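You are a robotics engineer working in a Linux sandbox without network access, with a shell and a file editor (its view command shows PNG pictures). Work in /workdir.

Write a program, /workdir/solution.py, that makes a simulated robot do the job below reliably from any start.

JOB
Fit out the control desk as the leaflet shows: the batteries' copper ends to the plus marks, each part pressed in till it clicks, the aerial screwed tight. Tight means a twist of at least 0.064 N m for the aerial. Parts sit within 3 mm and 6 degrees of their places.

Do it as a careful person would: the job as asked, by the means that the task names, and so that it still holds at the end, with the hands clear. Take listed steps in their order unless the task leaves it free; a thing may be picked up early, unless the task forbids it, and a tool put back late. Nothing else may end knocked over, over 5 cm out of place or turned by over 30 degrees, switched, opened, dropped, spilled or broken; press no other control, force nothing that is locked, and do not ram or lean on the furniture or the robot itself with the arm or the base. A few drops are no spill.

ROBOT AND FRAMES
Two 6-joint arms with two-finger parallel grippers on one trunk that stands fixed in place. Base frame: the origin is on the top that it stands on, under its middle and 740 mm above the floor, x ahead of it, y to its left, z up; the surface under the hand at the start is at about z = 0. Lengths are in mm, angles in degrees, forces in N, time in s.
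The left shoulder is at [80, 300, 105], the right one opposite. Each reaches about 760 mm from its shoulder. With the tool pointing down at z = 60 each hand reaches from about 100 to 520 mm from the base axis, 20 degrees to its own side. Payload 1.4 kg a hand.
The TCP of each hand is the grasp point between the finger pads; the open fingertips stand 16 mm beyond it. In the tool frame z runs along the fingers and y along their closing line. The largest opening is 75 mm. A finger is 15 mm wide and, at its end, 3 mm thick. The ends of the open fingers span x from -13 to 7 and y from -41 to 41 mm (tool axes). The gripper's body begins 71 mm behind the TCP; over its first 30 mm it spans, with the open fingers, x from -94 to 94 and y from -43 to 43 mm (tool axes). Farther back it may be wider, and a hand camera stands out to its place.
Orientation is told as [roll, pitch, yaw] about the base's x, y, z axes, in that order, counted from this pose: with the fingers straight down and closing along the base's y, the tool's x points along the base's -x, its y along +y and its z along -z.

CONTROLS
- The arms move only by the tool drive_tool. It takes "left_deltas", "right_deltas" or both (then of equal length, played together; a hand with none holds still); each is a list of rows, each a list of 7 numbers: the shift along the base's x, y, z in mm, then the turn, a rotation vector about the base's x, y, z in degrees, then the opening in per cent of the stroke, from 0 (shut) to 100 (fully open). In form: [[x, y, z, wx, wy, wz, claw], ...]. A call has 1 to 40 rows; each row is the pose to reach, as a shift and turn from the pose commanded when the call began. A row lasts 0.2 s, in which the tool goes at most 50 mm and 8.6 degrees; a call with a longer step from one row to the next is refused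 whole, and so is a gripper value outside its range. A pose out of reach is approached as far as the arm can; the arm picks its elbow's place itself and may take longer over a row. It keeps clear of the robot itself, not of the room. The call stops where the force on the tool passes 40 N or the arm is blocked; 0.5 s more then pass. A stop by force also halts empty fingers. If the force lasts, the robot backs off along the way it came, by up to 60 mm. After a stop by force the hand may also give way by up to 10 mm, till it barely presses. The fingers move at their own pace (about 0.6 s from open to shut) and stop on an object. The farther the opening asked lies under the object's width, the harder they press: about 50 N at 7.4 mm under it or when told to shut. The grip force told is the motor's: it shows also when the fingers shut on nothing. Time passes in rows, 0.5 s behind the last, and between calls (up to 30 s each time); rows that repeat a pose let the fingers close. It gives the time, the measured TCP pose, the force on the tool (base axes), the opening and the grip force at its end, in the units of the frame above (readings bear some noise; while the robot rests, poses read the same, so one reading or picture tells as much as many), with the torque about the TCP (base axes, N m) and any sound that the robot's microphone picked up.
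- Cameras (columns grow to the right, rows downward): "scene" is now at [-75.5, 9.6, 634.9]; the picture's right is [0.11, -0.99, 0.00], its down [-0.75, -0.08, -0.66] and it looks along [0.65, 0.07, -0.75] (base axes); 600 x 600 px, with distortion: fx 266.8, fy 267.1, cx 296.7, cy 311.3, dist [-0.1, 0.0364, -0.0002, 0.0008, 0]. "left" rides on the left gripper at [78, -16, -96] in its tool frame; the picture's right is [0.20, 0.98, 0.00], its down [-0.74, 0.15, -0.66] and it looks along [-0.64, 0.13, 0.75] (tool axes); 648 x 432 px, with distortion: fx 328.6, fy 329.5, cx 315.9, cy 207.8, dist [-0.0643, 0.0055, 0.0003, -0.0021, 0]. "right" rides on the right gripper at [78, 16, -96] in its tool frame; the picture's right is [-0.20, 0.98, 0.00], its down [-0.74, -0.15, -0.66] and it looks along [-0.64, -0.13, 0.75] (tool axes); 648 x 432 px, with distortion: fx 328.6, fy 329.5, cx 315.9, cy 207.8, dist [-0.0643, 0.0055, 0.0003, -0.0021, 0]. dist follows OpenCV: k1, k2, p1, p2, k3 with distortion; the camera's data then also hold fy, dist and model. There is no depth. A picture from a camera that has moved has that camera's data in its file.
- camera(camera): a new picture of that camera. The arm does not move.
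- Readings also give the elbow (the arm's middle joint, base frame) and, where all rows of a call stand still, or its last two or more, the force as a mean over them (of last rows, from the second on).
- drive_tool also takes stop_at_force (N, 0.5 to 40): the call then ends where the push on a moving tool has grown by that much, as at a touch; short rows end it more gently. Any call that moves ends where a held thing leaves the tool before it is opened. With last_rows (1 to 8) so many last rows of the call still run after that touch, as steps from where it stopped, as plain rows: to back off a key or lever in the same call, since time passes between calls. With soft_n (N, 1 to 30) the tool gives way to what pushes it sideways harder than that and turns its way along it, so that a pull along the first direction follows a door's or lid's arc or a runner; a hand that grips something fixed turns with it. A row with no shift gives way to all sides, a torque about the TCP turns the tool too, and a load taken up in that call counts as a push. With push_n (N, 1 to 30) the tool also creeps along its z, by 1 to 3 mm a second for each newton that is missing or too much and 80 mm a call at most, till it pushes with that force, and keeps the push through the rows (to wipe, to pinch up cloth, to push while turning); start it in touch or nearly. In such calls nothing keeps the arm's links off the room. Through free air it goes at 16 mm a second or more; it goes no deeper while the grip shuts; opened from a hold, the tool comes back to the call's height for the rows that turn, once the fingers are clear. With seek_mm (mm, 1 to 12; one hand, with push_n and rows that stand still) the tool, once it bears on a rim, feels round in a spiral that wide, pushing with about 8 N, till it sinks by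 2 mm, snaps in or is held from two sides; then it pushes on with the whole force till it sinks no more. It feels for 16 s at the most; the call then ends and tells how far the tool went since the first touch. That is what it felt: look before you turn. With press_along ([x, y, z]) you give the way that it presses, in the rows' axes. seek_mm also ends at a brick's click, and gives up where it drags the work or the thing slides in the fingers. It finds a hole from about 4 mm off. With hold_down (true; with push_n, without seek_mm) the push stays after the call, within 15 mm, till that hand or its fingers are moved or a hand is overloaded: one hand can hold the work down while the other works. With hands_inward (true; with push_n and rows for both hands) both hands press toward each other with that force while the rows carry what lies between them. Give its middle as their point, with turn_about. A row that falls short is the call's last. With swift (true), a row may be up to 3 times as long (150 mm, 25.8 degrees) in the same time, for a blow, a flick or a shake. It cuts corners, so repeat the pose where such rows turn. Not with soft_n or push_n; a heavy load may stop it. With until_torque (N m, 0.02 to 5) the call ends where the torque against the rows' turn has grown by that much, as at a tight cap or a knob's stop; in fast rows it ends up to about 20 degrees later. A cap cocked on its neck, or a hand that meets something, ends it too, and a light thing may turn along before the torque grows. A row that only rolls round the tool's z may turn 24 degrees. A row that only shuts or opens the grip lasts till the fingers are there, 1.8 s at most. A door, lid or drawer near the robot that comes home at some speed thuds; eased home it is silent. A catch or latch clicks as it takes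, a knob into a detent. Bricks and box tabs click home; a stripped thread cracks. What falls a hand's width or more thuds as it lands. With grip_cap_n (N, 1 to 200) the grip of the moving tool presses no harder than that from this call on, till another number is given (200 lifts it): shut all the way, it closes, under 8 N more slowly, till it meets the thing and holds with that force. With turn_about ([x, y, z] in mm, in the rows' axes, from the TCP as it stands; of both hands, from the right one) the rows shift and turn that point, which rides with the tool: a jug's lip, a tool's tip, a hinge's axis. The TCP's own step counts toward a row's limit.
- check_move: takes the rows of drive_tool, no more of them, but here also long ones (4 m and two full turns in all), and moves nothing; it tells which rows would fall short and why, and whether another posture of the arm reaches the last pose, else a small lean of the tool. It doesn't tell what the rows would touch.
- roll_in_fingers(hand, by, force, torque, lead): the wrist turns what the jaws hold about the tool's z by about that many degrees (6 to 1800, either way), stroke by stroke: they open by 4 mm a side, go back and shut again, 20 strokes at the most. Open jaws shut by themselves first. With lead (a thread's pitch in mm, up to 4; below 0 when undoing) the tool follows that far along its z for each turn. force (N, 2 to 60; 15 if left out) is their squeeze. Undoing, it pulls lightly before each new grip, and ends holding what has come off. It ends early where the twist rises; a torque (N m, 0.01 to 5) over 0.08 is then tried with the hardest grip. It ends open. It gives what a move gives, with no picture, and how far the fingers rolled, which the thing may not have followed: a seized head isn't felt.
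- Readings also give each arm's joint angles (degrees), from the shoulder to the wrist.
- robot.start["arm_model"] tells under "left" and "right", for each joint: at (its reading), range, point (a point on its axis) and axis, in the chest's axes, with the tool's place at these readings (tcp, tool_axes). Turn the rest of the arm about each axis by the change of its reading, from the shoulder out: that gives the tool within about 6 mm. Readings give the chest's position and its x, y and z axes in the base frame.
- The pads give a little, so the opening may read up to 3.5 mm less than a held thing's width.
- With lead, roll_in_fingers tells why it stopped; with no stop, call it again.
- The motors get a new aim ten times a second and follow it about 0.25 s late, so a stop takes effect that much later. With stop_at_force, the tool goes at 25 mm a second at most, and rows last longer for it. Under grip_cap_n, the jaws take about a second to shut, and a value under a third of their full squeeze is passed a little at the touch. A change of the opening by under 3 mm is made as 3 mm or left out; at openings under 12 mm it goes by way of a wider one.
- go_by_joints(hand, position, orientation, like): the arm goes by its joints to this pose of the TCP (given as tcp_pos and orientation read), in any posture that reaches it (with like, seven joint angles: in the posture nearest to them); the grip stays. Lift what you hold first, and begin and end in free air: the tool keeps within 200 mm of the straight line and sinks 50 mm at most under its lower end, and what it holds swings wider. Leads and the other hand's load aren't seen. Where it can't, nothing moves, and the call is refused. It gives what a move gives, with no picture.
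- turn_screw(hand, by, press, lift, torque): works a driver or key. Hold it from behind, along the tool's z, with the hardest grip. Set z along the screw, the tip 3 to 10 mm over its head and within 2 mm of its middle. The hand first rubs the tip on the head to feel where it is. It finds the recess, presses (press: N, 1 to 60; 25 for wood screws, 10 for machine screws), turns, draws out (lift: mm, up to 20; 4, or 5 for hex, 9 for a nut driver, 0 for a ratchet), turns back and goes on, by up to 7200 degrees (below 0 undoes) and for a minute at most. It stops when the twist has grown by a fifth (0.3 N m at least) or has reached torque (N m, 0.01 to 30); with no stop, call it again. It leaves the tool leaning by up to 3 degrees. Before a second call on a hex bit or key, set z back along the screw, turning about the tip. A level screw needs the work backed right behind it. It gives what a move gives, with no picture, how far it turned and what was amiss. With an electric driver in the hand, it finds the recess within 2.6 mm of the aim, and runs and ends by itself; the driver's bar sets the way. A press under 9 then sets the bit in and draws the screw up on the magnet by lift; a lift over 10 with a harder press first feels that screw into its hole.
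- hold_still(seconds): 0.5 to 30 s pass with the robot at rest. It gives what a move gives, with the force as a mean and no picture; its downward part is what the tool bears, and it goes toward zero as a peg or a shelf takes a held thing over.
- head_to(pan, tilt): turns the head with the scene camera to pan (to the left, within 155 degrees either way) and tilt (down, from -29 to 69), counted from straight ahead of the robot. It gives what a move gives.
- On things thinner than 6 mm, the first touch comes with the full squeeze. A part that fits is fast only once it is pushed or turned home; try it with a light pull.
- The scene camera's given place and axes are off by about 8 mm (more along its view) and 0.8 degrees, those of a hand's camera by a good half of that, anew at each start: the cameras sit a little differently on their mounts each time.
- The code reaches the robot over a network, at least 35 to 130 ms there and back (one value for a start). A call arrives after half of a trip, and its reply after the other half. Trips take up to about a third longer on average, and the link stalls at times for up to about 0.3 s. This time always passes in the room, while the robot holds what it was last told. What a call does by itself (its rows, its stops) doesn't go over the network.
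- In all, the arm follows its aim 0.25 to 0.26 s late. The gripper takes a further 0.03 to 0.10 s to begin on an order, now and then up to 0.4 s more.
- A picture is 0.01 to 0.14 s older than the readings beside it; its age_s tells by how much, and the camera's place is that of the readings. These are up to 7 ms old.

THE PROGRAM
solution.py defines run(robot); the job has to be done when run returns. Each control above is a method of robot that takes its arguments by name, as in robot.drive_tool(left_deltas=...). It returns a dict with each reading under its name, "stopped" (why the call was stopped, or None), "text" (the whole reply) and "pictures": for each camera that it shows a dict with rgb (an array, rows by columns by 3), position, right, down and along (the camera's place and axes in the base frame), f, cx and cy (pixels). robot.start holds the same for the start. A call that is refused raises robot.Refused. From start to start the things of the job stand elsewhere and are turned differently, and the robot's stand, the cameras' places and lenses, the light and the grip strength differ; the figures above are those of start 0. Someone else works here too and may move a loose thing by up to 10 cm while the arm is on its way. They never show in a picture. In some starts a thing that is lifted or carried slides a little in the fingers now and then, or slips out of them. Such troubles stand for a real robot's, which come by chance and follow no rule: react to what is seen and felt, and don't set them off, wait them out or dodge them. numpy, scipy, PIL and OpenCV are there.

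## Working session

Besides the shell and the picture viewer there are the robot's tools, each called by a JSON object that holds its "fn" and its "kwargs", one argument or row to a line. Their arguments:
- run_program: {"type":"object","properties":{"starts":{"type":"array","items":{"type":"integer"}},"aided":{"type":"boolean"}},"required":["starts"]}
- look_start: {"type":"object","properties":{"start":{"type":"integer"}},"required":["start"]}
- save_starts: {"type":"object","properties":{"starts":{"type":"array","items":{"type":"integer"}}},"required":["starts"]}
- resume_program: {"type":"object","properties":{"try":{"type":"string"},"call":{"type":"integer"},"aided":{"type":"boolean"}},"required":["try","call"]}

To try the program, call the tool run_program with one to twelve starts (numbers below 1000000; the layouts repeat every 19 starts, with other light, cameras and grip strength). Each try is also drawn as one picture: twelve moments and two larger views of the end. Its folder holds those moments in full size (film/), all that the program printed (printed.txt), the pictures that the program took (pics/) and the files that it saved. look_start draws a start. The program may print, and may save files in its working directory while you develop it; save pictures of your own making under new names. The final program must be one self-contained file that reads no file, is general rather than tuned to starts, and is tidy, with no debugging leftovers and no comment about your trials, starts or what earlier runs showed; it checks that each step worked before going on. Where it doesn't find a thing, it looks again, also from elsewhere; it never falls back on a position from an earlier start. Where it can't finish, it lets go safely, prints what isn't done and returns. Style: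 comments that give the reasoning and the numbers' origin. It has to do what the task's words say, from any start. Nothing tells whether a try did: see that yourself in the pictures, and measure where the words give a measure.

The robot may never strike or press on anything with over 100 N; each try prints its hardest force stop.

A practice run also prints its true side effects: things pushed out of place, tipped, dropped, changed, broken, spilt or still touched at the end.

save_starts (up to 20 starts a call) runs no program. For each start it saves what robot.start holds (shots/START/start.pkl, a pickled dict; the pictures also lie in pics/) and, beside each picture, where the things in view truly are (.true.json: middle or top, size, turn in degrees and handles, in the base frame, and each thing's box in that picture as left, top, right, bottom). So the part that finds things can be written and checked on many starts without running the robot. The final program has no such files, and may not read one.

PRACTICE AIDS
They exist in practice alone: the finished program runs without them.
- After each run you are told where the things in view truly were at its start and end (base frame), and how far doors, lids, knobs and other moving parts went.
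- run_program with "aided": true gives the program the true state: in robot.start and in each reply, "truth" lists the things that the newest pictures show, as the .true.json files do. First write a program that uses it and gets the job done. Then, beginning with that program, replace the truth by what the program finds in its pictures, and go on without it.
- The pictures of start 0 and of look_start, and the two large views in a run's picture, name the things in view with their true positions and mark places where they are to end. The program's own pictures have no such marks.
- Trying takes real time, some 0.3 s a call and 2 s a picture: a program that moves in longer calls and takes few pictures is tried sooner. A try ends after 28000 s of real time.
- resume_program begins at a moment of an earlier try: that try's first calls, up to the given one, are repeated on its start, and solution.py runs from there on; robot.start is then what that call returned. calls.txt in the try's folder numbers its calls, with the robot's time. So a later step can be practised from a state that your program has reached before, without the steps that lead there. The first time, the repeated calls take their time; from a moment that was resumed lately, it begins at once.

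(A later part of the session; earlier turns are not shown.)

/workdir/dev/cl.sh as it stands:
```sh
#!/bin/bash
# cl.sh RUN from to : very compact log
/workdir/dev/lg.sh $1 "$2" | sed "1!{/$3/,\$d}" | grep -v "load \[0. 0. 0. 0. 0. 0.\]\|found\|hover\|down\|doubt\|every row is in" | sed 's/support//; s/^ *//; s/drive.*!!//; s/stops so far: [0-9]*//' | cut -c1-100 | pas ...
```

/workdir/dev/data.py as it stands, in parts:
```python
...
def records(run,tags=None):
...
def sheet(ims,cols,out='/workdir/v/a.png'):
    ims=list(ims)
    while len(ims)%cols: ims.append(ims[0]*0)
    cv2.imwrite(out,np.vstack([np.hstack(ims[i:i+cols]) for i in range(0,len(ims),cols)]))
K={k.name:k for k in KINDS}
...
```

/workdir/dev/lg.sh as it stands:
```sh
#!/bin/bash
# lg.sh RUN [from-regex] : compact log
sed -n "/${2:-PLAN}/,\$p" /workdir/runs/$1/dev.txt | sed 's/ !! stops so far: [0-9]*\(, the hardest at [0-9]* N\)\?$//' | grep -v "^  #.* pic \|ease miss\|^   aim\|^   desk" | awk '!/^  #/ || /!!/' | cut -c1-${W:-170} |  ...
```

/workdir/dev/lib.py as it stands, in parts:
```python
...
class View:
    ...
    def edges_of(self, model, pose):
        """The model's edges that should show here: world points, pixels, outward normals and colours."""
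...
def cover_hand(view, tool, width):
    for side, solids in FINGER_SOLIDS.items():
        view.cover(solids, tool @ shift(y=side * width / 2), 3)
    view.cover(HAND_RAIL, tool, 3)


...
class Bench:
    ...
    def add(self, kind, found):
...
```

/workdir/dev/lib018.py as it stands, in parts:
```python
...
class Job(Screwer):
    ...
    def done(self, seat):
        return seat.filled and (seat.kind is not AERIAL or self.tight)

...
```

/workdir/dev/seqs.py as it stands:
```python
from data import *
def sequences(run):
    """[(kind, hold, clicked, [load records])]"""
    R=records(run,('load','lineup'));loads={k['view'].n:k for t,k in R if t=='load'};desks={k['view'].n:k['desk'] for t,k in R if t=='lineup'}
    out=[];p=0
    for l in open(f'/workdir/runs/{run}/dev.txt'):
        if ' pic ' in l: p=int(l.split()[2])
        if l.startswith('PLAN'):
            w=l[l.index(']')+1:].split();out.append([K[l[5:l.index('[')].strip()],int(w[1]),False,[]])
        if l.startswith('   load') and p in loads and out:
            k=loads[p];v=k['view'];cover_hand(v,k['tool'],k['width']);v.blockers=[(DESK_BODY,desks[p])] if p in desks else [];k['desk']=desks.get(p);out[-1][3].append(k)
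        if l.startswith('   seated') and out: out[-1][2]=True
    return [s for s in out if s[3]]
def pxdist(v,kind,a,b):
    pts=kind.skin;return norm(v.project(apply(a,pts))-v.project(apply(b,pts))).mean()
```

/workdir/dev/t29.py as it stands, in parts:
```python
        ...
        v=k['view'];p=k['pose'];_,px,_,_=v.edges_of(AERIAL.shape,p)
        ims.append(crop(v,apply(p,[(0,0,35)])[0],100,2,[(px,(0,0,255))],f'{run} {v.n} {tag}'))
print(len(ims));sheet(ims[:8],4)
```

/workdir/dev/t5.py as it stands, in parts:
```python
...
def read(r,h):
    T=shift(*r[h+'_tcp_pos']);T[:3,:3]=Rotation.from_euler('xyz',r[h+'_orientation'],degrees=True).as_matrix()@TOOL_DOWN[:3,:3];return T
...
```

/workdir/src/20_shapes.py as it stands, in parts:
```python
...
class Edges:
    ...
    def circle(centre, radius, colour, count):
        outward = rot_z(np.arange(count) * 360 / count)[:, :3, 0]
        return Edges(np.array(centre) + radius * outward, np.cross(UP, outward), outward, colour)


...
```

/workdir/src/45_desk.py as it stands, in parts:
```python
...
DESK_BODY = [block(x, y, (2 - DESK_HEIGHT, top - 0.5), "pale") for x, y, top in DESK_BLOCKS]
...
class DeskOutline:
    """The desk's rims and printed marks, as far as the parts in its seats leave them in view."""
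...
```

```bash
cd /workdir; dev/cl.sh 019_start58 "PLAN battery cover" "ZZZZ" | cut -c1-2500 | head -8; grep -n "PLAN battery cover" runs/019_start58/dev.txt
```

```text
PLAN battery cover [ 425.5 -255.6 23. ] right 7 6.78 False|load [ 0.2 -0.2 1. 1.7 -0.1 -0.1] 0.64 w 13.0 moved|load [ 0.3 0.1 -0.7 0.2 0.2 -0.2] 0.54 w 13.0 moved|load [-0. 0. -0.2 0. -0.2 -0. ] 0.55 w 13.0 moved|touch [-0.1 0.1 6. 0. -0.2 0.4] of 6.2 z 74.06 c 0.18|load [ 0.1 -0.1 -0.2 0.2 -0. -0. ] 0.51 w 13.0 moved|load [ 0. 0. -0. -0.1 0.1 -0. ] 0.49 w 13.0 moved|touch [-0.3 0.8 6.4 -0.2 0.2 -0. ] of 6.2 z 74.11 c 0.0|load [ 0.1 -0. -0.3 0.2 -0. -0.1] 0.49 w 13.0 moved|load [ 0.2 -0.1 -0.5 0.2 0. -0. ] 0.47 w 13.0 moved|touch [ 0.5 -2. 7.6 0.4 -0.5 0. ] of 6.2 z 74.76 c 0.0|load [ 1.7 0.3 1. -0.2 0.6 -0. ] 0.62 w 13.0 |touch [-0.2 -2.5 6.8 0.3 -0.2 -0.1] of 6.2 z 75.33 c 0.0|load [ 0. -0. -0.2 0. -0. -0. ] 0.59 w 13.0 moved|touch [-1.7 -1.4 6.2 -0.1 -0.4 0.1] of 6.2 z 74.34 c 0.0|load [ 0. -0.1 -0.3 0.1 -0.1 0.1] 0.61 w 13.0 moved|load [ 0. 0.1 0.1 -0.1 0.3 -0. ] 0.63 w 13.0 moved|touch [-0.8 -0.9 6.3 -0.4 0.1 0.3] of 6.2 z 74.18 c 0.0|load [ 0.1 -0.1 -0.3 0. -0. 0. ] 0.6 w 13.0 moved|load [ 0.1 0. -0.1 -0. 0.2 0. ] 0.63 w 13.0 moved|touch [ 1.6 -0.5 7.1 0. -0. -0. ] of 6.2 z 74.82 c 0.0|SETBACK the battery cover doesn't go into its socket
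335:PLAN battery cover [ 425.5 -255.6   23. ] right 7 6.78 False
```

View /workdir/runs/019_start58/film.png

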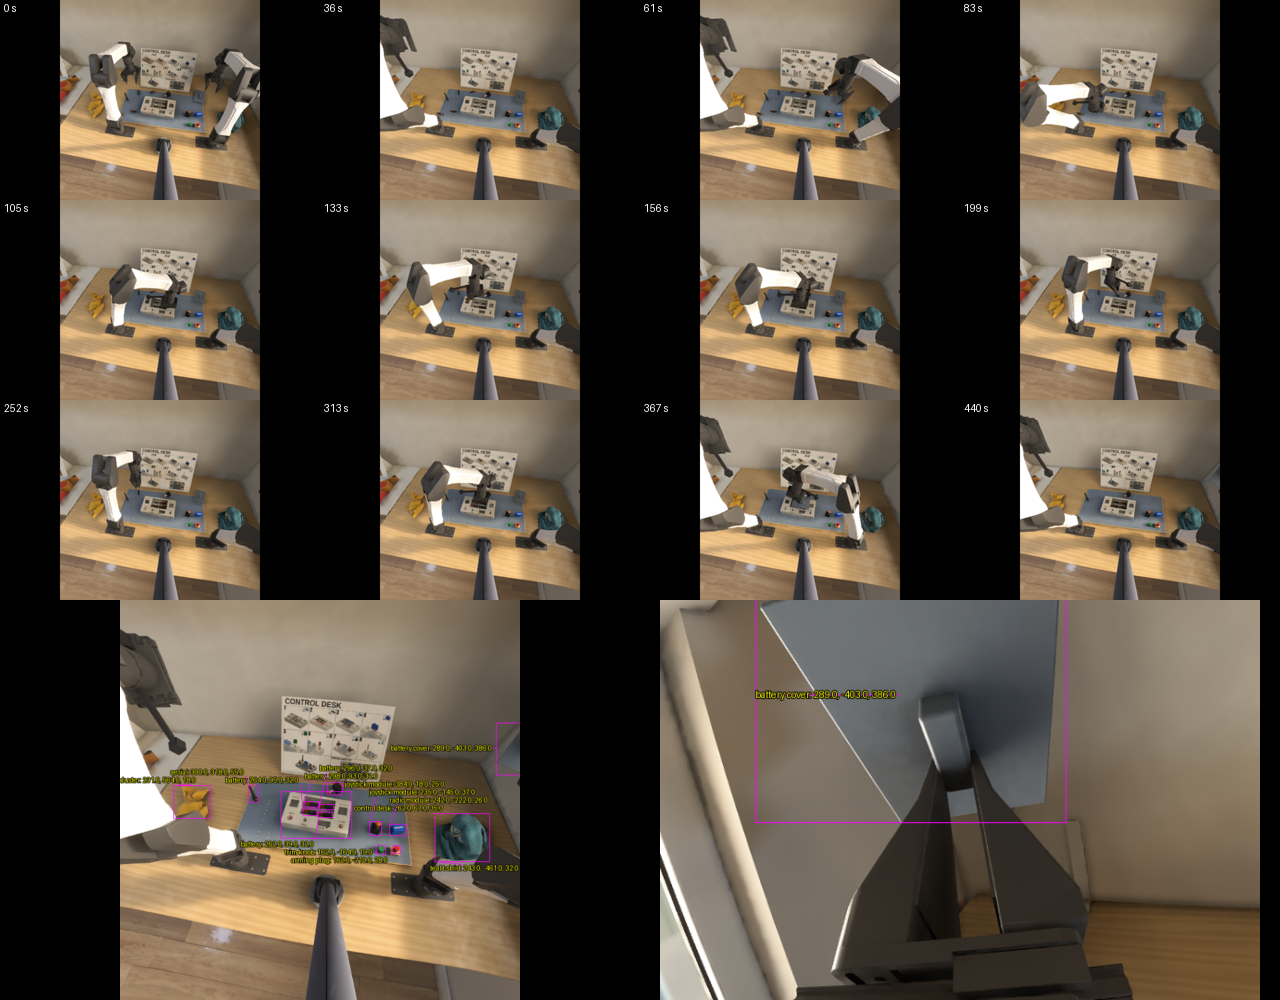

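```bash
cd /workdir; cat > dev/t49.py <<'E'
import sys,glob,re
kind=sys.argv[1]
for d in sorted(glob.glob('/workdir/runs/01[5-9]_*')+glob.glob('/workdir/runs/0[2-9][0-9]_*')):
    try: L=open(d+'/dev.txt').read().split('\n')
    except: continue
    cur=None;out=[]
    for l in L:
        if l.startswith('PLAN'):
            cur=l[5:l.index('[')].strip()
            if cur==kind: out.append('||'+re.sub(r'.*\] (\w)\w* (\d+).*',r'\1\2',l))
        elif l.startswith('PRESS'): cur=None
        if cur==kind:
            if l.startswith('   touch'): out.append(' '.join(l.split('[')[1].split(']')[0].split()[:3]))
            if l.startswith('   chance'): out[-1]+=' c'+l.split()[1]
            if 'heard: snap' in l or 'heard: click' in l: out.append('SNAP')
            if l.startswith('SETBACK'): out.append('!'+l[8:40])
    if out: print(d[-11:].replace('start',''),' | '.join(out))
E
python3 dev/t49.py "battery cover"
```

```text
016_19 ||r2 | 0.1 -0.5 1. c0.99 | SNAP
016_20 ||r2 | -0.1 0.9 1.6 c0.98 | SNAP
016_22 ||r0 | -0.3 0. 0.9 c0.99 | SNAP
016_23 ||r2 | 0.2 0.9 1.2 c0.99 | SNAP
016_27 ||r2 | 1.1 0.7 2.2 c0.93 | SNAP
016_31 ||r7 | -0.6 -2.1 5.8 c0.19 | -0.5 0.9 0.9 c1.0 | SNAP
018_40 ||r3 | 1. 0. 1. c0.97 | SNAP
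018_43 ||r0 | -0.1 -0.3 -0.7 c0.99 | SNAP
018_44 ||r2 | 0.2 -0.1 1.2 c0.97 | SNAP
018_45 ||r2 | -0.1 0.2 1.6 c0.96 | SNAP
018_47 ||r7 | !the battery cover isn't as it wa | ||r2 | !the battery cover isn't as it wa | ||r2 | 0.3 0.4 0.9 c0.98 | SNAP
018_48 ||r2 | 0.7 0.3 0.4 c0.98 | SNAP
018_49 ||r2 | 0.1 0.3 0.8 c0.98 | SNAP
018_51 ||r2 | -0.3 0.9 1.2 c0.97 | SNAP
018_53 ||r2 | -0.1 0.7 1.2 c0.97 | SNAP
018_54 ||r3 | 1. 0.4 0.6 c0.98 | SNAP
018_55 ||r7 | 1.3 -0.6 -0.1 c0.97 | SNAP
018_56 ||r0 | -1.1 -2.6 5.6 c0.09 | 0.1 1. 1.2 c0.99 | SNAP
019_57 ||r7 | -0.2 -0.8 0.8 c0.97
019_58 ||r7 | -0.1 0.1 6. c0.18 | -0.3 0.8 6.4 c0.0 | 0.5 -2. 7.6 c0.0 | -0.2 -2.5 6.8 c0.0 | -1.7 -1.4 6.2 c0.0 | -0.8 -0.9 6.3 c0.0 | 1.6 -0.5 7.1 c0.0 | !the battery cover doesn't go int | !there is nowhere to set the batt | !there is nowhere to set the batt | !there is nowhere to set the batt | !there is nowhere to set the batt | !there is nowhere to set the batt | !there is nowhere to set the batt | !there is nowhere to set the batt | !there is nowhere to set the batt | !there is nowhere to set the batt | !there is nowhere to set the batt | !there is nowhere to set the batt | !there is nowhere to set the batt | !there is nowhere to set the batt | !there is nowhere to set the batt | !there is nowhere to set the batt
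019_60 ||r0 | 1.1 0.6 -0.5 c0.98 | SNAP
019_63 ||r2 | 0.5 0.7 0.4 c0.98
019_65 ||r2 | 0.9 -0.1 1.2 c0.97
019_67 ||r2 | -0.2 -0.1 1.3 c0.97
019_68 ||r2 | !the battery cover isn't as it wa | ||r7 | 0.8 0.2 0.5 c0.98
019_69 ||r2 | -0. 0.6 1.1 c0.97 | SNAP
019_71 ||r5 | 0.1 0.3 1. c0.97
019_74 ||r2 | 1.6 -0.4 1. c0.96 | SNAP | !no radio module is found that ca
019_75 ||r0 | 0.1 -0.3 1.1 c0.97
```

```bash
cd /workdir/dev; cat t32.py; grep -n " pic \|touch\|aim\|load" ../runs/019_start58/dev.txt | sed -n '/^33[5-9]\|^3[4-9][0-9]\|^4[0-9][0-9]/p' | cut -c1-100 | head -70
```

```text
# t32.py RUN:n,n : line-up overlays (part green, seat pose magenta, desk cyan)
from data import *
ims=[]
for spec in sys.argv[1:]:
    run,ns=spec.split(':');ns=list(map(int,ns.split(',')))
    for t,k in records(run,['lineup']):
        v=k['view']
        if v.n in ns:
            kind=K[k['kind']];cover_hand(v,k['tool'],k['width']);v.blockers=[(DESK_BODY,k['desk'])];_,px,_,_=v.edges_of(kind.shape,k['pose']);v.blockers=[]
            o=DeskOutline();o.bay_covered=kind is not BATTERY and kind is not COVER;_,pd,_,_=v.edges_of(o,k['desk'])
            ex=np.concatenate([Edges.circle((*AERIAL_STUD,11),3,'any',12).points,Edges.circle((*KEY_HOLE,0),4.3,'any',16).points,Edges.circle((*TRIM_SHAFT,14),3,'any',12).points])
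            ims.append(crop(v,apply(k['pose'],[(0,0,8) if kind is not BATTERY else (0,0,0)])[0],50 if kind is not BATTERY else 80,4 if kind is not BATTERY else 2.5,[(px,(0,255,0)),(pd,(255,255,0)),(v.project(apply(k['desk'],ex)),(255,0,255))],f'{run[4:]} {v.n}'))
sheet(ims,4)
338:  #220 pic 44 right
348:  #228 pic 45 right
349:   load [ 0.2 -0.2  1.   1.7 -0.1 -0.1] support 0.64 w 13.0 moved
351:  #230 pic 46 right
353:   load [ 0.3  0.1 -0.7  0.2  0.2 -0.2] support 0.54 w 13.0 moved
354:   aim [ 0.  0. -0.]
358:  #233 pic 47 right
360:   load [-0.   0.  -0.2  0.  -0.2 -0. ] support 0.55 w 13.0 moved
368:  #240 pic 48 right
370:   load [0. 0. 0. 0. 0. 0.] support 0.57 w 13.0 
371:   touch [-0.1  0.1  6.   0.  -0.2  0.4] of 6.2 z 74.06
375:   aim [ 0.4  0.8 -0.3]
379:  #245 pic 49 right
381:   load [ 0.1 -0.1 -0.2  0.2 -0.  -0. ] support 0.51 w 13.0 moved
389:  #252 pic 50 right
391:   load [ 0.   0.  -0.  -0.1  0.1 -0. ] support 0.49 w 13.0 moved
392:   touch [-0.3  0.8  6.4 -0.2  0.2 -0. ] of 6.2 z 74.11
396:   aim [ 0.  -1.1  0.1]
400:  #257 pic 51 right
402:   load [ 0.1 -0.  -0.3  0.2 -0.  -0.1] support 0.49 w 13.0 moved
410:  #264 pic 52 right
412:   load [ 0.2 -0.1 -0.5  0.2  0.  -0. ] support 0.47 w 13.0 moved
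413:   touch [ 0.5 -2.   7.6  0.4 -0.5  0. ] of 6.2 z 74.76
417:   aim [-0.7 -0.9  0.5]
421:  #269 pic 53 right
423:   load [ 1.7  0.3  1.  -0.2  0.6 -0. ] support 0.62 w 13.0 
431:  #276 pic 54 right
433:   load [0. 0. 0. 0. 0. 0.] support 0.63 w 13.0 
434:   touch [-0.2 -2.5  6.8  0.3 -0.2 -0.1] of 6.2 z 75.33
438:   aim [-0.8 -0.8  0.5]
442:  #281 pic 55 right
444:   load [ 0.  -0.  -0.2  0.  -0.  -0. ] support 0.59 w 13.0 moved
452:  #288 pic 56 right
454:   load [0. 0. 0. 0. 0. 0.] support 0.61 w 13.0 
455:   touch [-1.7 -1.4  6.2 -0.1 -0.4  0.1] of 6.2 z 74.34
459:   aim [ 1.1 -0.1  0.4]
463:  #293 pic 57 right
465:   load [ 0.  -0.1 -0.3  0.1 -0.1  0.1] support 0.61 w 13.0 moved
473:  #300 pic 58 right
475:   load [ 0.   0.1  0.1 -0.1  0.3 -0. ] support 0.63 w 13.0 moved
476:   touch [-0.8 -0.9  6.3 -0.4  0.1  0.3] of 6.2 z 74.18
480:   aim [ 1.2 -0.   0.3]
484:  #305 pic 59 right
486:   load [ 0.1 -0.1 -0.3  0.  -0.   0. ] support 0.6 w 13.0 moved
494:  #312 pic 60 right
496:   load [ 0.1  0.  -0.1 -0.   0.2  0. ] support 0.63 w 13.0 moved
497:   touch [ 1.6 -0.5  7.1  0.  -0.  -0. ] of 6.2 z 74.82
```

```bash
cd /workdir/dev; cat > t50.py <<'E'
# t50.py RUN:n,n : whole line-up pictures with overlays
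from data import *
ims=[]
for spec in sys.argv[1:]:
    run,ns=spec.split(':');ns=list(map(int,ns.split(',')))
    for t,k in records(run,['lineup']):
        v=k['view']
        if v.n in ns:
            kind=K[k['kind']];cover_hand(v,k['tool'],k['width']);v.blockers=[(DESK_BODY,k['desk'])];_,px,_,_=v.edges_of(kind.held,k['pose']);v.blockers=[]
            o=DeskOutline();_,pd,_,_=v.edges_of(o,k['desk'])
            im=v.picture['rgb'][...,::-1].copy()
            for pp,col in ((px,(0,255,0)),(pd,(255,255,0))):
                for p in pp: cv2.circle(im,tuple(int(round(a*4)) for a in p),3,col,-1,cv2.LINE_AA,2)
            im=im[::-1,::-1].copy();cv2.putText(im,f'{run} {v.n}',(3,14),0,0.5,(0,255,255),1);ims.append(im)
sheet(ims,2)
E
python3 t50.py 019_start58:46,48,54,58
```

```text
(no output)
```

View /workdir/v/a.png

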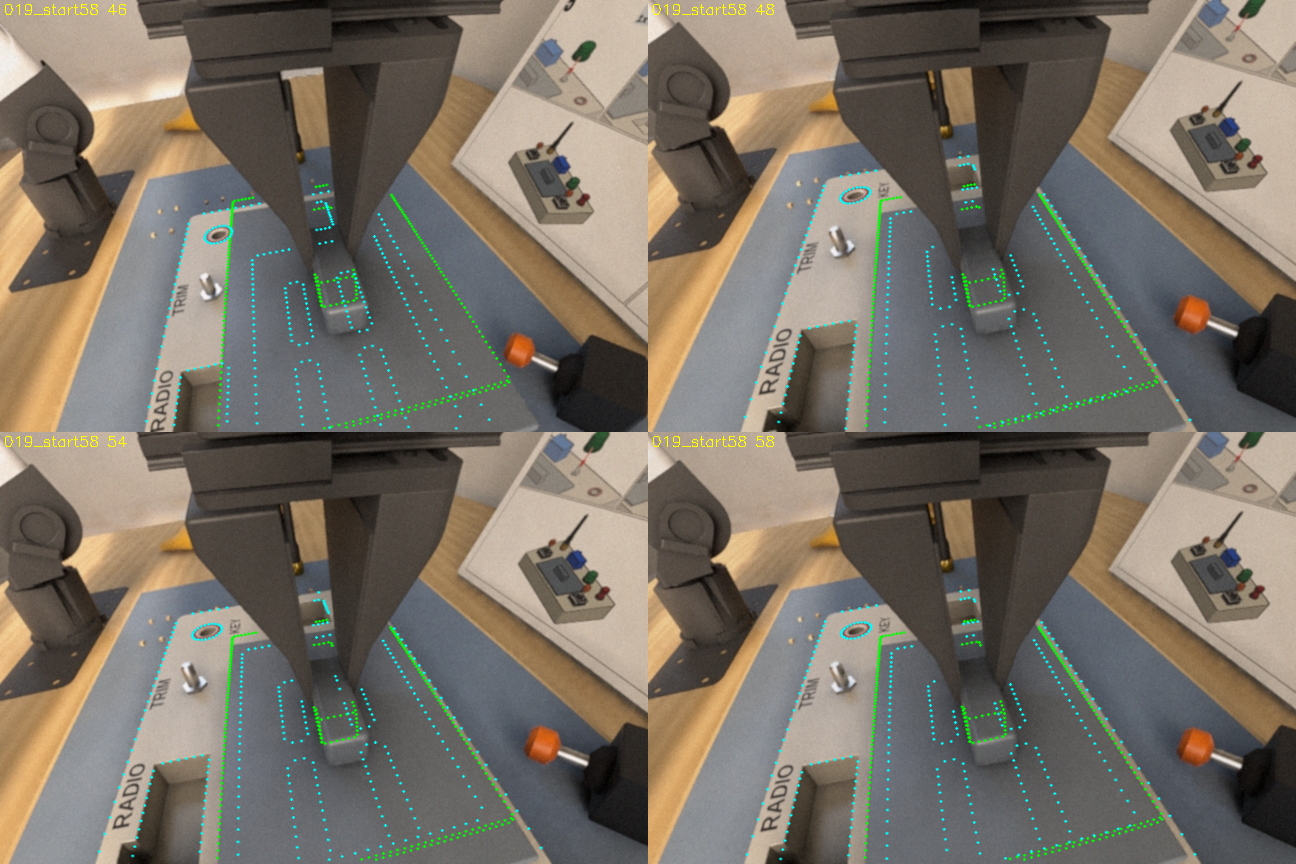

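```bash
cd /workdir/dev; grep -n "def find_in_hand" -B40 -A62 ../src/48_finding.py; sed -n 335,349p ../runs/019_start58/dev.txt | cut -c1-160; cat t34.py
```

```text
204-SLIDES = [slide(*move) for move in ((0, 0, 0), (5, 0, 0), (-5, 0, 0), (0, 5, 0), (0, -5, 0), (0, 10, 0))]
205-SLIDES += [slide(0, 0, swing) for swing in either_way(7, 15, 28)]
206-WIDE_SWINGS = [slide(0, 0, swing) for swing in either_way(42, 56, 70, 85, 100, 115, 130)]
207-
208-
209-def support(view, model, pose):
210-    """-1..1: each rim that is there speaks for the pose, each wrong colour just inside or outside of one against it."""
211-    _, pixels, normals, colours = view.edges_of(model, pose)
212-    if len(pixels) < 8:
213-        return -1.0
214-    found, clear = view.nearest_edges(pixels, normals, colours, 2)
215-    evidence = clear * ramp(abs(found), 1.4, 0.6)
216-    for colour in set(colours) - {"any", "slate"}:
217-        chosen = colours == colour
218-        inside, outside = ([pixels[chosen] + way * k * normals[chosen] for k in (2, 3.5)] for way in (-1, 1))
219-        # Glints and shade spoil the colour inside a true rim. Outside it much is dark, and the desk has marks in the parts' colours.
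220-        own, shaded = (view.lookup(view.like(each), np.array(inside)).max(0) for each in (colour.replace("dark", "dim"), "dark"))
221-        beyond = view.lookup(view.like(colour), np.array(outside)).min(0) * (colour != "dark" and not view.blockers)
222-        against = (1 - evidence[chosen]) * (1 - own) * (1 - 0.7 * shaded)
223-        evidence[chosen] = (evidence[chosen] * (0.3 + 0.7 * own) - against) * (1 - beyond) - 0.4 * beyond
224-    return evidence.sum() / (len(evidence) + 3)
225-
226-
227-def edges_on(view, kind, pose):
228-    """A model of whatever edges show on a part in this picture: rims, creases, print and glints."""
229-    field = edge_field(view, 0.8)
230-    pixels = np.argwhere(cv2.Canny(np.uint8(180 * np.sqrt(view.rgb.mean(2).clip(0, 2))), 25, 50, L2gradient=True))[::2, ::-1].astype(float)
231-    outline = view.project(apply(pose, kind.shape.corners))
232-    pixels = pixels[view.shows(pixels) & (abs(pixels - middle_of(outline)) < np.ptp(outline, axis=0) / 2 + 3).all(1)]
233-    if not len(pixels):
234-        return kind.shape
235-    camera = inverse(pose) @ view.pose
236-    rays = view.rays(pixels) @ pose[:3, :3]
237-    crossings = np.array([solid.crossing(camera[None, :3, 3], rays, 0.6) for solid in kind.shape.solids])
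238-    depth = np.where(crossings[:, 0] < crossings[:, 1], crossings[:, 0], np.inf).min(0)
239-    across = unit(view.lookup(field, pixels)) @ camera[:3, :2].T
240-    hit = depth < np.inf
241-    return Outline(Edges(camera[:3, 3] + depth[hit, None] * rays[hit], np.cross(across, rays)[hit], across[hit], "any"))
242-
243-
244:def find_in_hand(view, kind, in_hand, earlier):
245-    """How a part lies in the fingers, from a view in the tool's frame.
246-
247-    earlier: the views in which it lay as in_hand says. Gives its pose, the support for that, and whether it has moved.
248-    """
249-    def fitted(views, start, mm):
250-        spread = [mm, 0.2, mm, 0.3, 2 * mm, 0.3] if earlier else [mm, 0.7, mm, 1.5, 2 * mm, 1.5]
251-        return fit(kind.held, start, views, spread, (3 * mm + 2, 2 * mm + 1, 3, 2)).pose
252-
253-    def best(merit, poses, doubt):
254-        def worth(pose):
255-            move = pose @ inverse(in_hand)
256-            mm = norm(apply(move, skin) - skin).mean()
257-            shown = norm(view.project(apply(move, rims)) - view.project(rims)).sum() / (len(rims) + 1e-9) / 3  # 3 px to the mm
258-            return merit(pose) - doubt(mm) - 0.04 * max(mm - 2.5 * shown, 0)  # a move that hardly shows is mostly noise
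259-
260-        return max(poses, key=worth)
261-
262-    def outline(pose):
263-        return support(view, kind.held, pose)
264-
265-    skin, rims = apply(in_hand, kind.skin), view.edges_of(kind.held, in_hand)[0]
266-    poses = [fitted([view], in_hand, 1.2)]
267-    for moves, enough in ((SLIDES, 0.8), (WIDE_SWINGS, 0.25)):
268-        if max(map(outline, poses)) < enough:
269-            poses += [fitted([view], move @ in_hand, 2.5) for move in moves]
270-    if not earlier:
271-        pose = best(outline, poses, lambda mm: min(0.025 * mm, 0.25))
272-        return pose, outline(pose), True
273-    # Holes and marks behind a part offer edges of its own shape, so a move has to carry along all that was seen on it.
274-    marks = edges_on(earlier[-1], kind, in_hand)
275-    poses += [fit(marks, pose, [view], [1, 0.1, 1, 0.1, 2, 0.1], (3, 2)).pose for pose in [in_hand, *poses]]
276-    pose = best(lambda pose: outline(pose) + 1.5 * support(view, marks, pose), [in_hand, *poses],
277-                lambda mm: min(0.06 * mm, 0.12 + 0.01 * mm, 0.25) + 0.06 * (mm > 0))
278-    if pose is not in_hand:
279-        return pose, outline(pose), True
280-    # It lies still, so all its pictures, with their different backgrounds, bear on one pose.
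281-    views = [*earlier[:2], *earlier[2:][-1:], view]
282-
283-    def overall(pose):
284-        return np.mean([support(each, kind.held, pose) for each in views])
285-
286-    pose = best(overall, [in_hand, fitted(views, best(overall, poses, lambda mm: 0.025 * mm), 1.0)],
287-                lambda mm: 0.025 * mm + 0.04 * (mm > 0))
288-    return pose, overall(pose), False
PLAN battery cover [ 425.5 -255.6   23. ] right 7 6.78 False
  #218 drive l 17r [-14.2 308.7 320.9 -38.6 -58.4 105.1  29.7] t 323.4 [284.7 405.7 409.5] [  0.5 -59.9  24.9] [ 0.4 -2.6 -3. ] 22.9
  #219 drive r 10r [ 132.6  154.5 -325.8   14.2   44.2   14.7   28. ] t 326.4 [ 417.9 -250.9   86.3] [  0.5 -13.9  -9.9] [-1.1 -0.3  1.3] 20.7
  #220 pic 44 right
   hover battery cover [ 427.7 -255.    22.8] moved [2.4 0.3] cost 1.96 score 0.7 rise -3.73
  #221 drive r 1r [ 2.5  0.8 -3.9 -0.2  0.2  0.1 28. ] t 327.5 [ 419.3 -249.5   81. ] [  0.3 -13.7  -9.6] [-5.4 -0.7 -2.1] 20.7
  #222 drive r 2r [  4.3  -0.7 -19.8  -0.    0.   -0.   28. ] t 328.5 [ 423.5 -249.6   63.5] [  0.4 -13.8  -9.7] [ 0.  -0.2  0.8] 20.7
  #223 drive r 2r [ 1.5 -0.3 -8.9 -0.1  0.1  0.  28. ] t 329.6 [ 424.9 -249.4   55. ] [  0.4 -13.8  -9.7] [-0.5 -0.5  1.1] 20.7
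  #224 drive r 2r [ 1.6 -0.6 -9.2 -0.1  0.1  0.1 28. ] t 330.7 [ 426.4 -250.8   45.6] [  0.4 -13.8  -9.7] [-2.5  0.9 -0.1] 20.7
  #225 drive r 2r [ 1.6  0.2 -8.9 -0.2  0.2  0.1 28. ] t 331.7 [ 428.9 -250.4   36.9] [  0.  -13.7  -9.6] [-1.5 -1.1  1.9] 20.7
    ease miss [-0.8  0.  -0.1  0.1  0.1  0.1]
  #226 drive r 1r [0. 0. 0. 0. 0. 0. 0.] t 332.8 [ 428.9 -250.4   36.6] [ -0.1 -13.7  -9.5] [-0.4 -0.9  0.2] 13.0
  #227 drive r 6r [ 0.9 -0.2 37.7  0.2 -0.5 -0.2  0. ] t 334.7 [ 427.4 -251.2   67.5] [ -0.2 -13.1  -9.6] [-0.2  0.3 -1.3] 13.0
  #228 pic 45 right
   load [ 0.2 -0.2  1.   1.7 -0.1 -0.1] support 0.64 w 13.0 moved
# replay the in-hand estimates with the present lib; lists and shows changes
from seqs import *
import lib,copy
from multiprocessing import Pool
def local(k):
    v=copy.copy(k['view']);B=inverse(k['tool']);v.pose=B@v.pose;v.blockers=[(s,B@w) for s,w in v.blockers];return v
def one(run):
    res=[]
    for kind,hold,ok,L in sequences(run):
        if kind is AERIAL and run<'017': continue
        if len(sys.argv)>2 and not kind.name.startswith(tuple(sys.argv[2].split(','))): continue
        H=OLD[kind.name] if run<'019' else kind.holds
        if run<'018' and kind is BATTERY: pass
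        ih=inverse(H[hold]);earlier=[];prev=None
        for k in L[:14]:
            v=local(k);new,sc,moved=find_in_hand(v,kind,ih,earlier)
            mm=norm(apply(new,kind.skin)-apply(ih,kind.skin)).mean();rec=inverse(k['tool'])@k['pose']
            im=None
            if mm>(2.5 if earlier else 4.5) or sc<0.2:
                c=apply(new,[kind.middle if kind is not AERIAL else (0,0,15)])[0];px=[v.edges_of(kind.held,p)[1] for p in(ih,new)]
                im=crop(v,c,66,1.6,[(px[0],(0,255,255)),(px[1],(0,255,0))],f'{run[1:].replace("start","")} {v.n} {sc:.2f} {mm:.0f}{"M" if moved else "s"}')
                im=np.hstack([crop(prev,c,66,1.6) if prev else im*0,im])
            res.append((kind.name,sc,mm,moved,bool(earlier),im,run,v.n,gap(ih,new)))
            ih=new;earlier=[v] if moved else earlier+[v];prev=v
    return res
import lib018
OLD={k.name:k.holds for k in lib018.KINDS}
if __name__=='__main__':
    runs=sorted(os.path.basename(r) for a in sys.argv[1].split(',') for r in glob.glob(f'/workdir/runs/{a}*'))
    res=sum(Pool(2).map(one,runs,1),[]);pickle.dump(res,open('/tmp/r34.pkl','wb'))
    for n in K:
        s=np.array([r[1:5] for r in res if r[0]==n],float)
        if len(s): print(n,len(s),'support pct',np.percentile(s[:,0],[0,5,25,50]).round(2).tolist(),'first>4.5:',((s[:,3]==0)&(s[:,1]>4.5)).sum(),'moved',(s[:,2]*s[:,3]).sum(),'moved>2.5',(s[:,2]*s[:,3]*(s[:,1]>2.5)).sum(),'still>2.5',((1-s[:,2])*(s[:,1]>2.5)).sum())
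    ims=[r[5] for r in res if r[5] is not None];print(len(ims))
    if ims: sheet(ims[:28],4)
```

```bash
cd /workdir/dev; cat > t51.py <<'E'
# t51.py RUN:n,n : whole pictures (hover, load, lineup, seated) with the part's overlay
from data import *
ims=[]
for spec in sys.argv[1:]:
    run,ns=spec.split(':');ns=list(map(int,ns.split(',')));done=set()
    for t,k in records(run,['hover','load','seated']):
        v=k['view']
        if v.n in ns and v.n not in done:
            done.add(v.n)
            kind=K[k['kind']];cover_hand(v,k['tool'],k['width']);_,px,_,_=v.edges_of(kind.shape,k['pose'])
            im=v.picture['rgb'][...,::-1].copy()
            for p in px: cv2.circle(im,tuple(int(round(a*4)) for a in p),3,(0,255,0),-1,cv2.LINE_AA,2)
            im=im[::-1,::-1].copy();cv2.putText(im,f'{run} {v.n} {t}',(3,14),0,0.5,(0,255,255),1);ims.append(im)
sheet(ims,2)
E
python3 t51.py 019_start58:44,45
```

```text
(no output)
```

View /workdir/v/a.png

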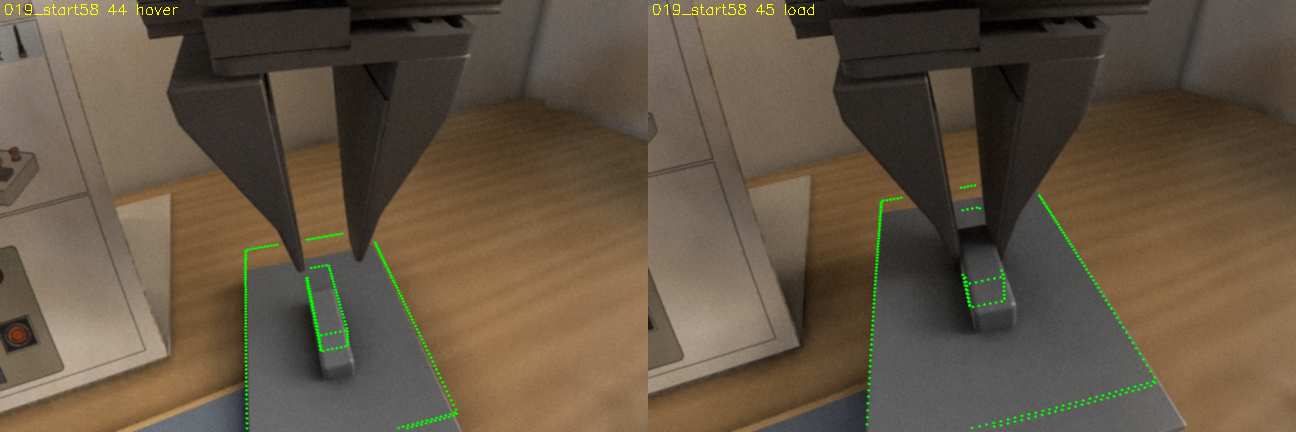

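```bash
cd /workdir/dev; sed -n 1,203p ../src/48_finding.py
```

```text
# ---------------------------------------------------------------------------
# Finding a loose part: blobs of its colour, then guesses at how it lies, then edge fits
# ---------------------------------------------------------------------------


class Ground:
    """What parts lie on: the table, and terraces on it given as (pose of the top, half sizes)."""

    def __init__(self, *terraces):
        self.terraces = terraces
        self.levels = [0.0] + [pose[2, 3] for pose, _ in terraces]

    def height(self, points):
        flat = points.reshape(-1, 3)
        height = np.zeros(len(flat))
        for pose, half in self.terraces:
            height[(abs(apply(inverse(pose), flat)[:, :2]) < half).all(1)] = pose[2, 3]
        return height.reshape(points.shape[:-1])

    def lift(self, kind, poses):
        """How far a part at each of the poses has to go up (or down) to just touch what is under it."""
        points = apply(poses, kind.rims)
        height = self.height(points)
        under = height < apply(poses, [kind.middle])[..., 2] + 5  # anything higher is a wall beside it
        return (np.where(under, height, 0.0) + kind.lip - points[..., 2]).max(-1)


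def come_to_rest(kind, pose, ground):
    """Lowers a part that lies level onto the ground, or tips it over an edge."""
    centre = apply(pose, [kind.centre])[0]
    tips = [STILL]
    if np.ptp(ground.height(apply(pose, kind.rims))) > 0:
        tips += [rot_z(way) @ rot_y(angle) @ rot_z(-way) for angle in range(2, 22, 2)
                 for way in heading(pose[:2, 0]) + np.array((0, 180) if kind is BATTERY else SQUARE)]
    poses = shift(*centre) @ np.array(tips) @ shift(*-centre) @ pose
    lift = ground.lift(kind, poses)
    return shift(z=lift.min()) @ poses[lift.argmin()]


def settled(kind, pose, ground):
    """How a part comes to lie that is let go at this pose: in the nearest of its rests."""
    ups = (np.array(kind.rests)[:, None] @ kind.twins)[..., 2, :3].reshape(-1, 3)  # in the part's own frame
    turn = Rotation.align_vectors([pose[2, :3]], [ups[np.argmax(ups @ pose[2, :3])]])[0]
    pose = pose @ nudged(shift(*kind.centre), np.r_[0, 0, 0, turn.as_rotvec(degrees=True)]) @ shift(*-kind.centre)
    return shift(z=ground.lift(kind, pose)) @ pose


def colour_match(view, kind, poses):
    """For each pose, how well the picture has the part's colours where they would be."""
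    matches = []
    for colour in dict(kind.fill):
        pixels = view.project(apply(poses, np.concatenate([points for own, points in kind.fill if own == colour])))
        shown = view.shows(pixels)
        matches.append(((view.lookup(view.like(colour), pixels) * shown).sum(-1) + 0.5) / (shown.sum(-1) + 1))
    return np.mean(matches, 0)


# The word on the radio's top, a millimetre to each character.
RADIO_LABEL = ("#####....#....####...#...###..",
               "##.##...###...##.##..#..##.##.",
               "#...##..###...#...#######...##",
               "#####..#####..#...#######...##",
               "#####..#####..#...####.##...##",
               "#..##..##..#####.##..#..##.##.",
               "#...#..#...#..####...#...###..")


def label_match(view, pose):
    """The correlation of the picture with the word on the radio's top; 0 if that face doesn't show."""
    ink = np.array([[letter == "#" for letter in row] for row in RADIO_LABEL], float)
    y, x = grid(np.arange(3, -4, -1), np.arange(-14.5, 15))
    points = np.c_[x, y, np.full(len(x), 34)]
    shown = view.sees(apply(pose, points))
    if unit(view.eye - apply(pose, points).mean(0)) @ pose[:3, 2] < 0.2 or shown.mean() < 0.5:
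        return 0.0
    slips = shift(*grid(*[np.arange(-2, 2.1, 0.5)] * 2))  # the pose may be that far off
    rgb = view.lookup(view.rgb, view.project(apply(pose @ slips, points[shown])))
    return np.corrcoef(ink.ravel()[shown], rgb[..., 0] / (rgb[..., 2] + 0.02))[0, 1:].max()


def right_way_round(view, pose):
    """The radio's outline is nearly the same four ways round; the word on its top tells them apart."""
    fits = [fit_loose(view, RADIO, pose @ shift(z=17) @ turn @ shift(z=-17), 4.0)
            for turn in (STILL, rot_x(180), rot_y(180), rot_z(180))]
    matches = [label_match(view, each.pose) for each in fits]
    if max(matches) > 0.5:
        return [fits[np.argmax(matches)]]
    for each in fits:  # a bare end face is the underside; with neither end in view it stays in doubt
        facing = unit(view.eye - apply(each.pose, [RADIO.middle])[0]) @ each.pose[:3, 2]
        legible = norm(view.eye - pose[:3, 3]) < 260 and each.pose[2, 2] > -0.5
        each.score *= np.interp(facing * legible, [-0.45, -0.25, 0.25, 0.45], [0.85, 0.55, 0.55, 0.3])
    return fits


def judged(view, kind, found):
    """Adds a score of 0..1 to a fit: edges found and colours met, less where much of the part is hidden."""
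    seen = view.sees(apply(found.pose, kind.skin)).mean()
    found.score = found.share * min(1.0, colour_match(view, kind, found.pose) / 0.75) * ramp(seen, 0.1, 0.6)
    found.view = view
    return found


def fit_loose(view, kind, pose, reach=5.0):
    """Fits a part that rests on something. reach: how many mm it may be off."""
    tipped = min(angle_between(pose[2, :3], rest[2, :3]) for rest in kind.rests) > 1.5
    lean = 4.0 if tipped else 1.0
    pixels = max(3.0, reach * view.focal[0] / norm(pose[:3, 3] - view.eye))
    return judged(view, kind, fit(kind.shape, pose, [view], [10, 10, 2.5, lean, lean, 15], (pixels, pixels / 2 + 1, 2.5, 2)))


def blobs(view, kind):
    """The pixels of each patch of the part's colour that has about the right size."""
    mask = (view.like(kind.colour) > 0.45) & (view.blocked == 0)
    mask = cv2.morphologyEx(mask.astype(np.uint8), cv2.MORPH_CLOSE, np.ones((5, 5), np.uint8))
    for outline in cv2.findContours(mask, cv2.RETR_EXTERNAL, cv2.CHAIN_APPROX_SIMPLE)[0]:
        area, pixels = cv2.contourArea(outline), outline[:, 0].astype(float)
        if area > 6:
            spot = view.on_plane([pixels.mean(0)], 20.0)
            distance = norm(spot[0] - view.eye)
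            full = np.prod(np.sort(np.ptp(kind.mark, axis=0))[1:]) * (view.focal[0] / distance) ** 2
            if 0.1 * full < area < 3.5 * full and distance < 900:
                yield pixels


COMPASS = rot_z(np.arange(0, 360, 30))[:, :2, 0]


def guesses(view, kind, blob, rest, ground, height):
    """The likeliest poses of a part that lies so on ground of this height, if the blob is its mark."""
    reach = (blob @ COMPASS.T).max(0)
    middle = 2 * reach @ COMPASS / len(COMPASS)
    ray = view.rays([middle])[0]
    poses = rot_z(np.arange(0, 360, 10)) @ rest
    marks = apply(poses, [middle_of(kind.mark)])[:, 0]
    spot = view.on_plane([middle], marks[0, 2] + height)
    if height not in ground.height(spot + np.c_[10 * COMPASS, np.zeros(len(COMPASS))]):
        return
    poses[:, :3, 3] += spot - marks
    misfit = abs((view.project(apply(poses, kind.mark)) @ COMPASS.T).max(1) - reach).mean(1) / np.ptp(blob, axis=0).mean()
    match = colour_match(view, kind, poses) - misfit
    peaks = np.flatnonzero((match >= np.roll(match, 1)) & (match >= np.roll(match, -1)) & (match > 0.35))
    for pose in poses[peaks[np.argsort(-match[peaks])][:3 if kind is RADIO else 1]]:
        rested = come_to_rest(kind, pose, ground)
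        yield shift(*ray[:2] * (rested - pose)[2, 3] / ray[2]) @ rested


def find_loose(view, kind, ground, wanted):
    """Fits for the parts of this kind that lie on the ground, at places for which wanted() holds."""
    if kind is COVER:
        return find_cover(view, ground, wanted)
    found = []
    for blob in blobs(view, kind):
        if not wanted(view.on_plane([blob.mean(0)] * 3, np.array([10.0, 35.0, 60.0]))).any():
            continue
        fits = []
        for (order, rest), height in itertools.product(enumerate(kind.rests), ground.levels):
            for pose in guesses(view, kind, blob, rest, ground, height):
                if wanted(apply(pose, [kind.middle]))[0]:
                    fits.append(fit_loose(view, kind, pose))
                    fits[-1].score *= 1.0 if order < 2 else 0.9  # the odd ways only come of a fall
        if not fits:
            continue
        best = max(fits, key=lambda f: f.score * f.count**0.3)
        if kind is RADIO:
            fits = right_way_round(view, best.pose)
        elif kind is JOYSTICK and best.pose[2, 2] > 0.9:  # its round cap says nothing of its turn
            fits += [fit_loose(view, kind, best.pose @ rot_z(turn)) for turn in (22, 45, 68)]
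        found.append(max(fits, key=lambda f: f.score * f.count**0.3))
    return found


def find_cover(view, ground, wanted):
    """The cover is nearly the mat's colour, so its guesses come from its outline."""
    rim = Edges.rectangle((0, 0, 9), (62, 42), "any", 12.0)
    plate = np.c_[(*grid((-45, -15, 15, 45), (-28, 28)), np.full(8, 9))]
    x, y = grid(np.arange(40, 560, 6.0), np.arange(-520, 520, 6.0))
    spots = np.c_[x, y, np.zeros(len(x))]
    spots[:, 2] = np.where(ground.height(spots) > BOARD_TOP, DESK_TOP, BOARD_TOP)  # it spans the bay
    spots = spots[view.sees(spots + 20 * UP) & wanted(spots) & (norm(spots - view.eye) < 520)]
    slate = cv2.blur(view.like("slate"), (9, 9))
    spots = spots[view.lookup(slate, view.project(spots + 15 * UP)) > 0.25]
    if not len(spots):
        return []
    field, starts = edge_field(view, 2.0), []
    for turn in rot_z(np.arange(0, 180, 5)):
        points = apply(turn, rim.points) + spots[:, None]
        pixels = view.project(points)
        along = unit(view.project(points + apply(turn, rim.along)) - pixels)
        scores = edge_scores(view, field, pixels, along[..., ::-1] * [1, -1])
        scores *= view.lookup(slate, view.project(apply(turn, plate) + spots[:, None])).mean(1) + 0.3
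        starts.append((scores.max(), shift(*spots[scores.argmax()]) @ turn))
    starts.sort(key=lambda start: -start[0])
    fits = [fit_loose(view, COVER, rested, 7.0) for _, pose in starts[:3] for rested in (pose, come_to_rest(COVER, pose, ground))]
    return [max(fits, key=lambda f: f.score)]


def slide(x, z, swing):
    """How a part can move between flat pads, which pinch it 8 mm beyond the TCP."""
    return shift(x, 0, z + 8) @ rot_y(swing) @ shift(z=-8)
```

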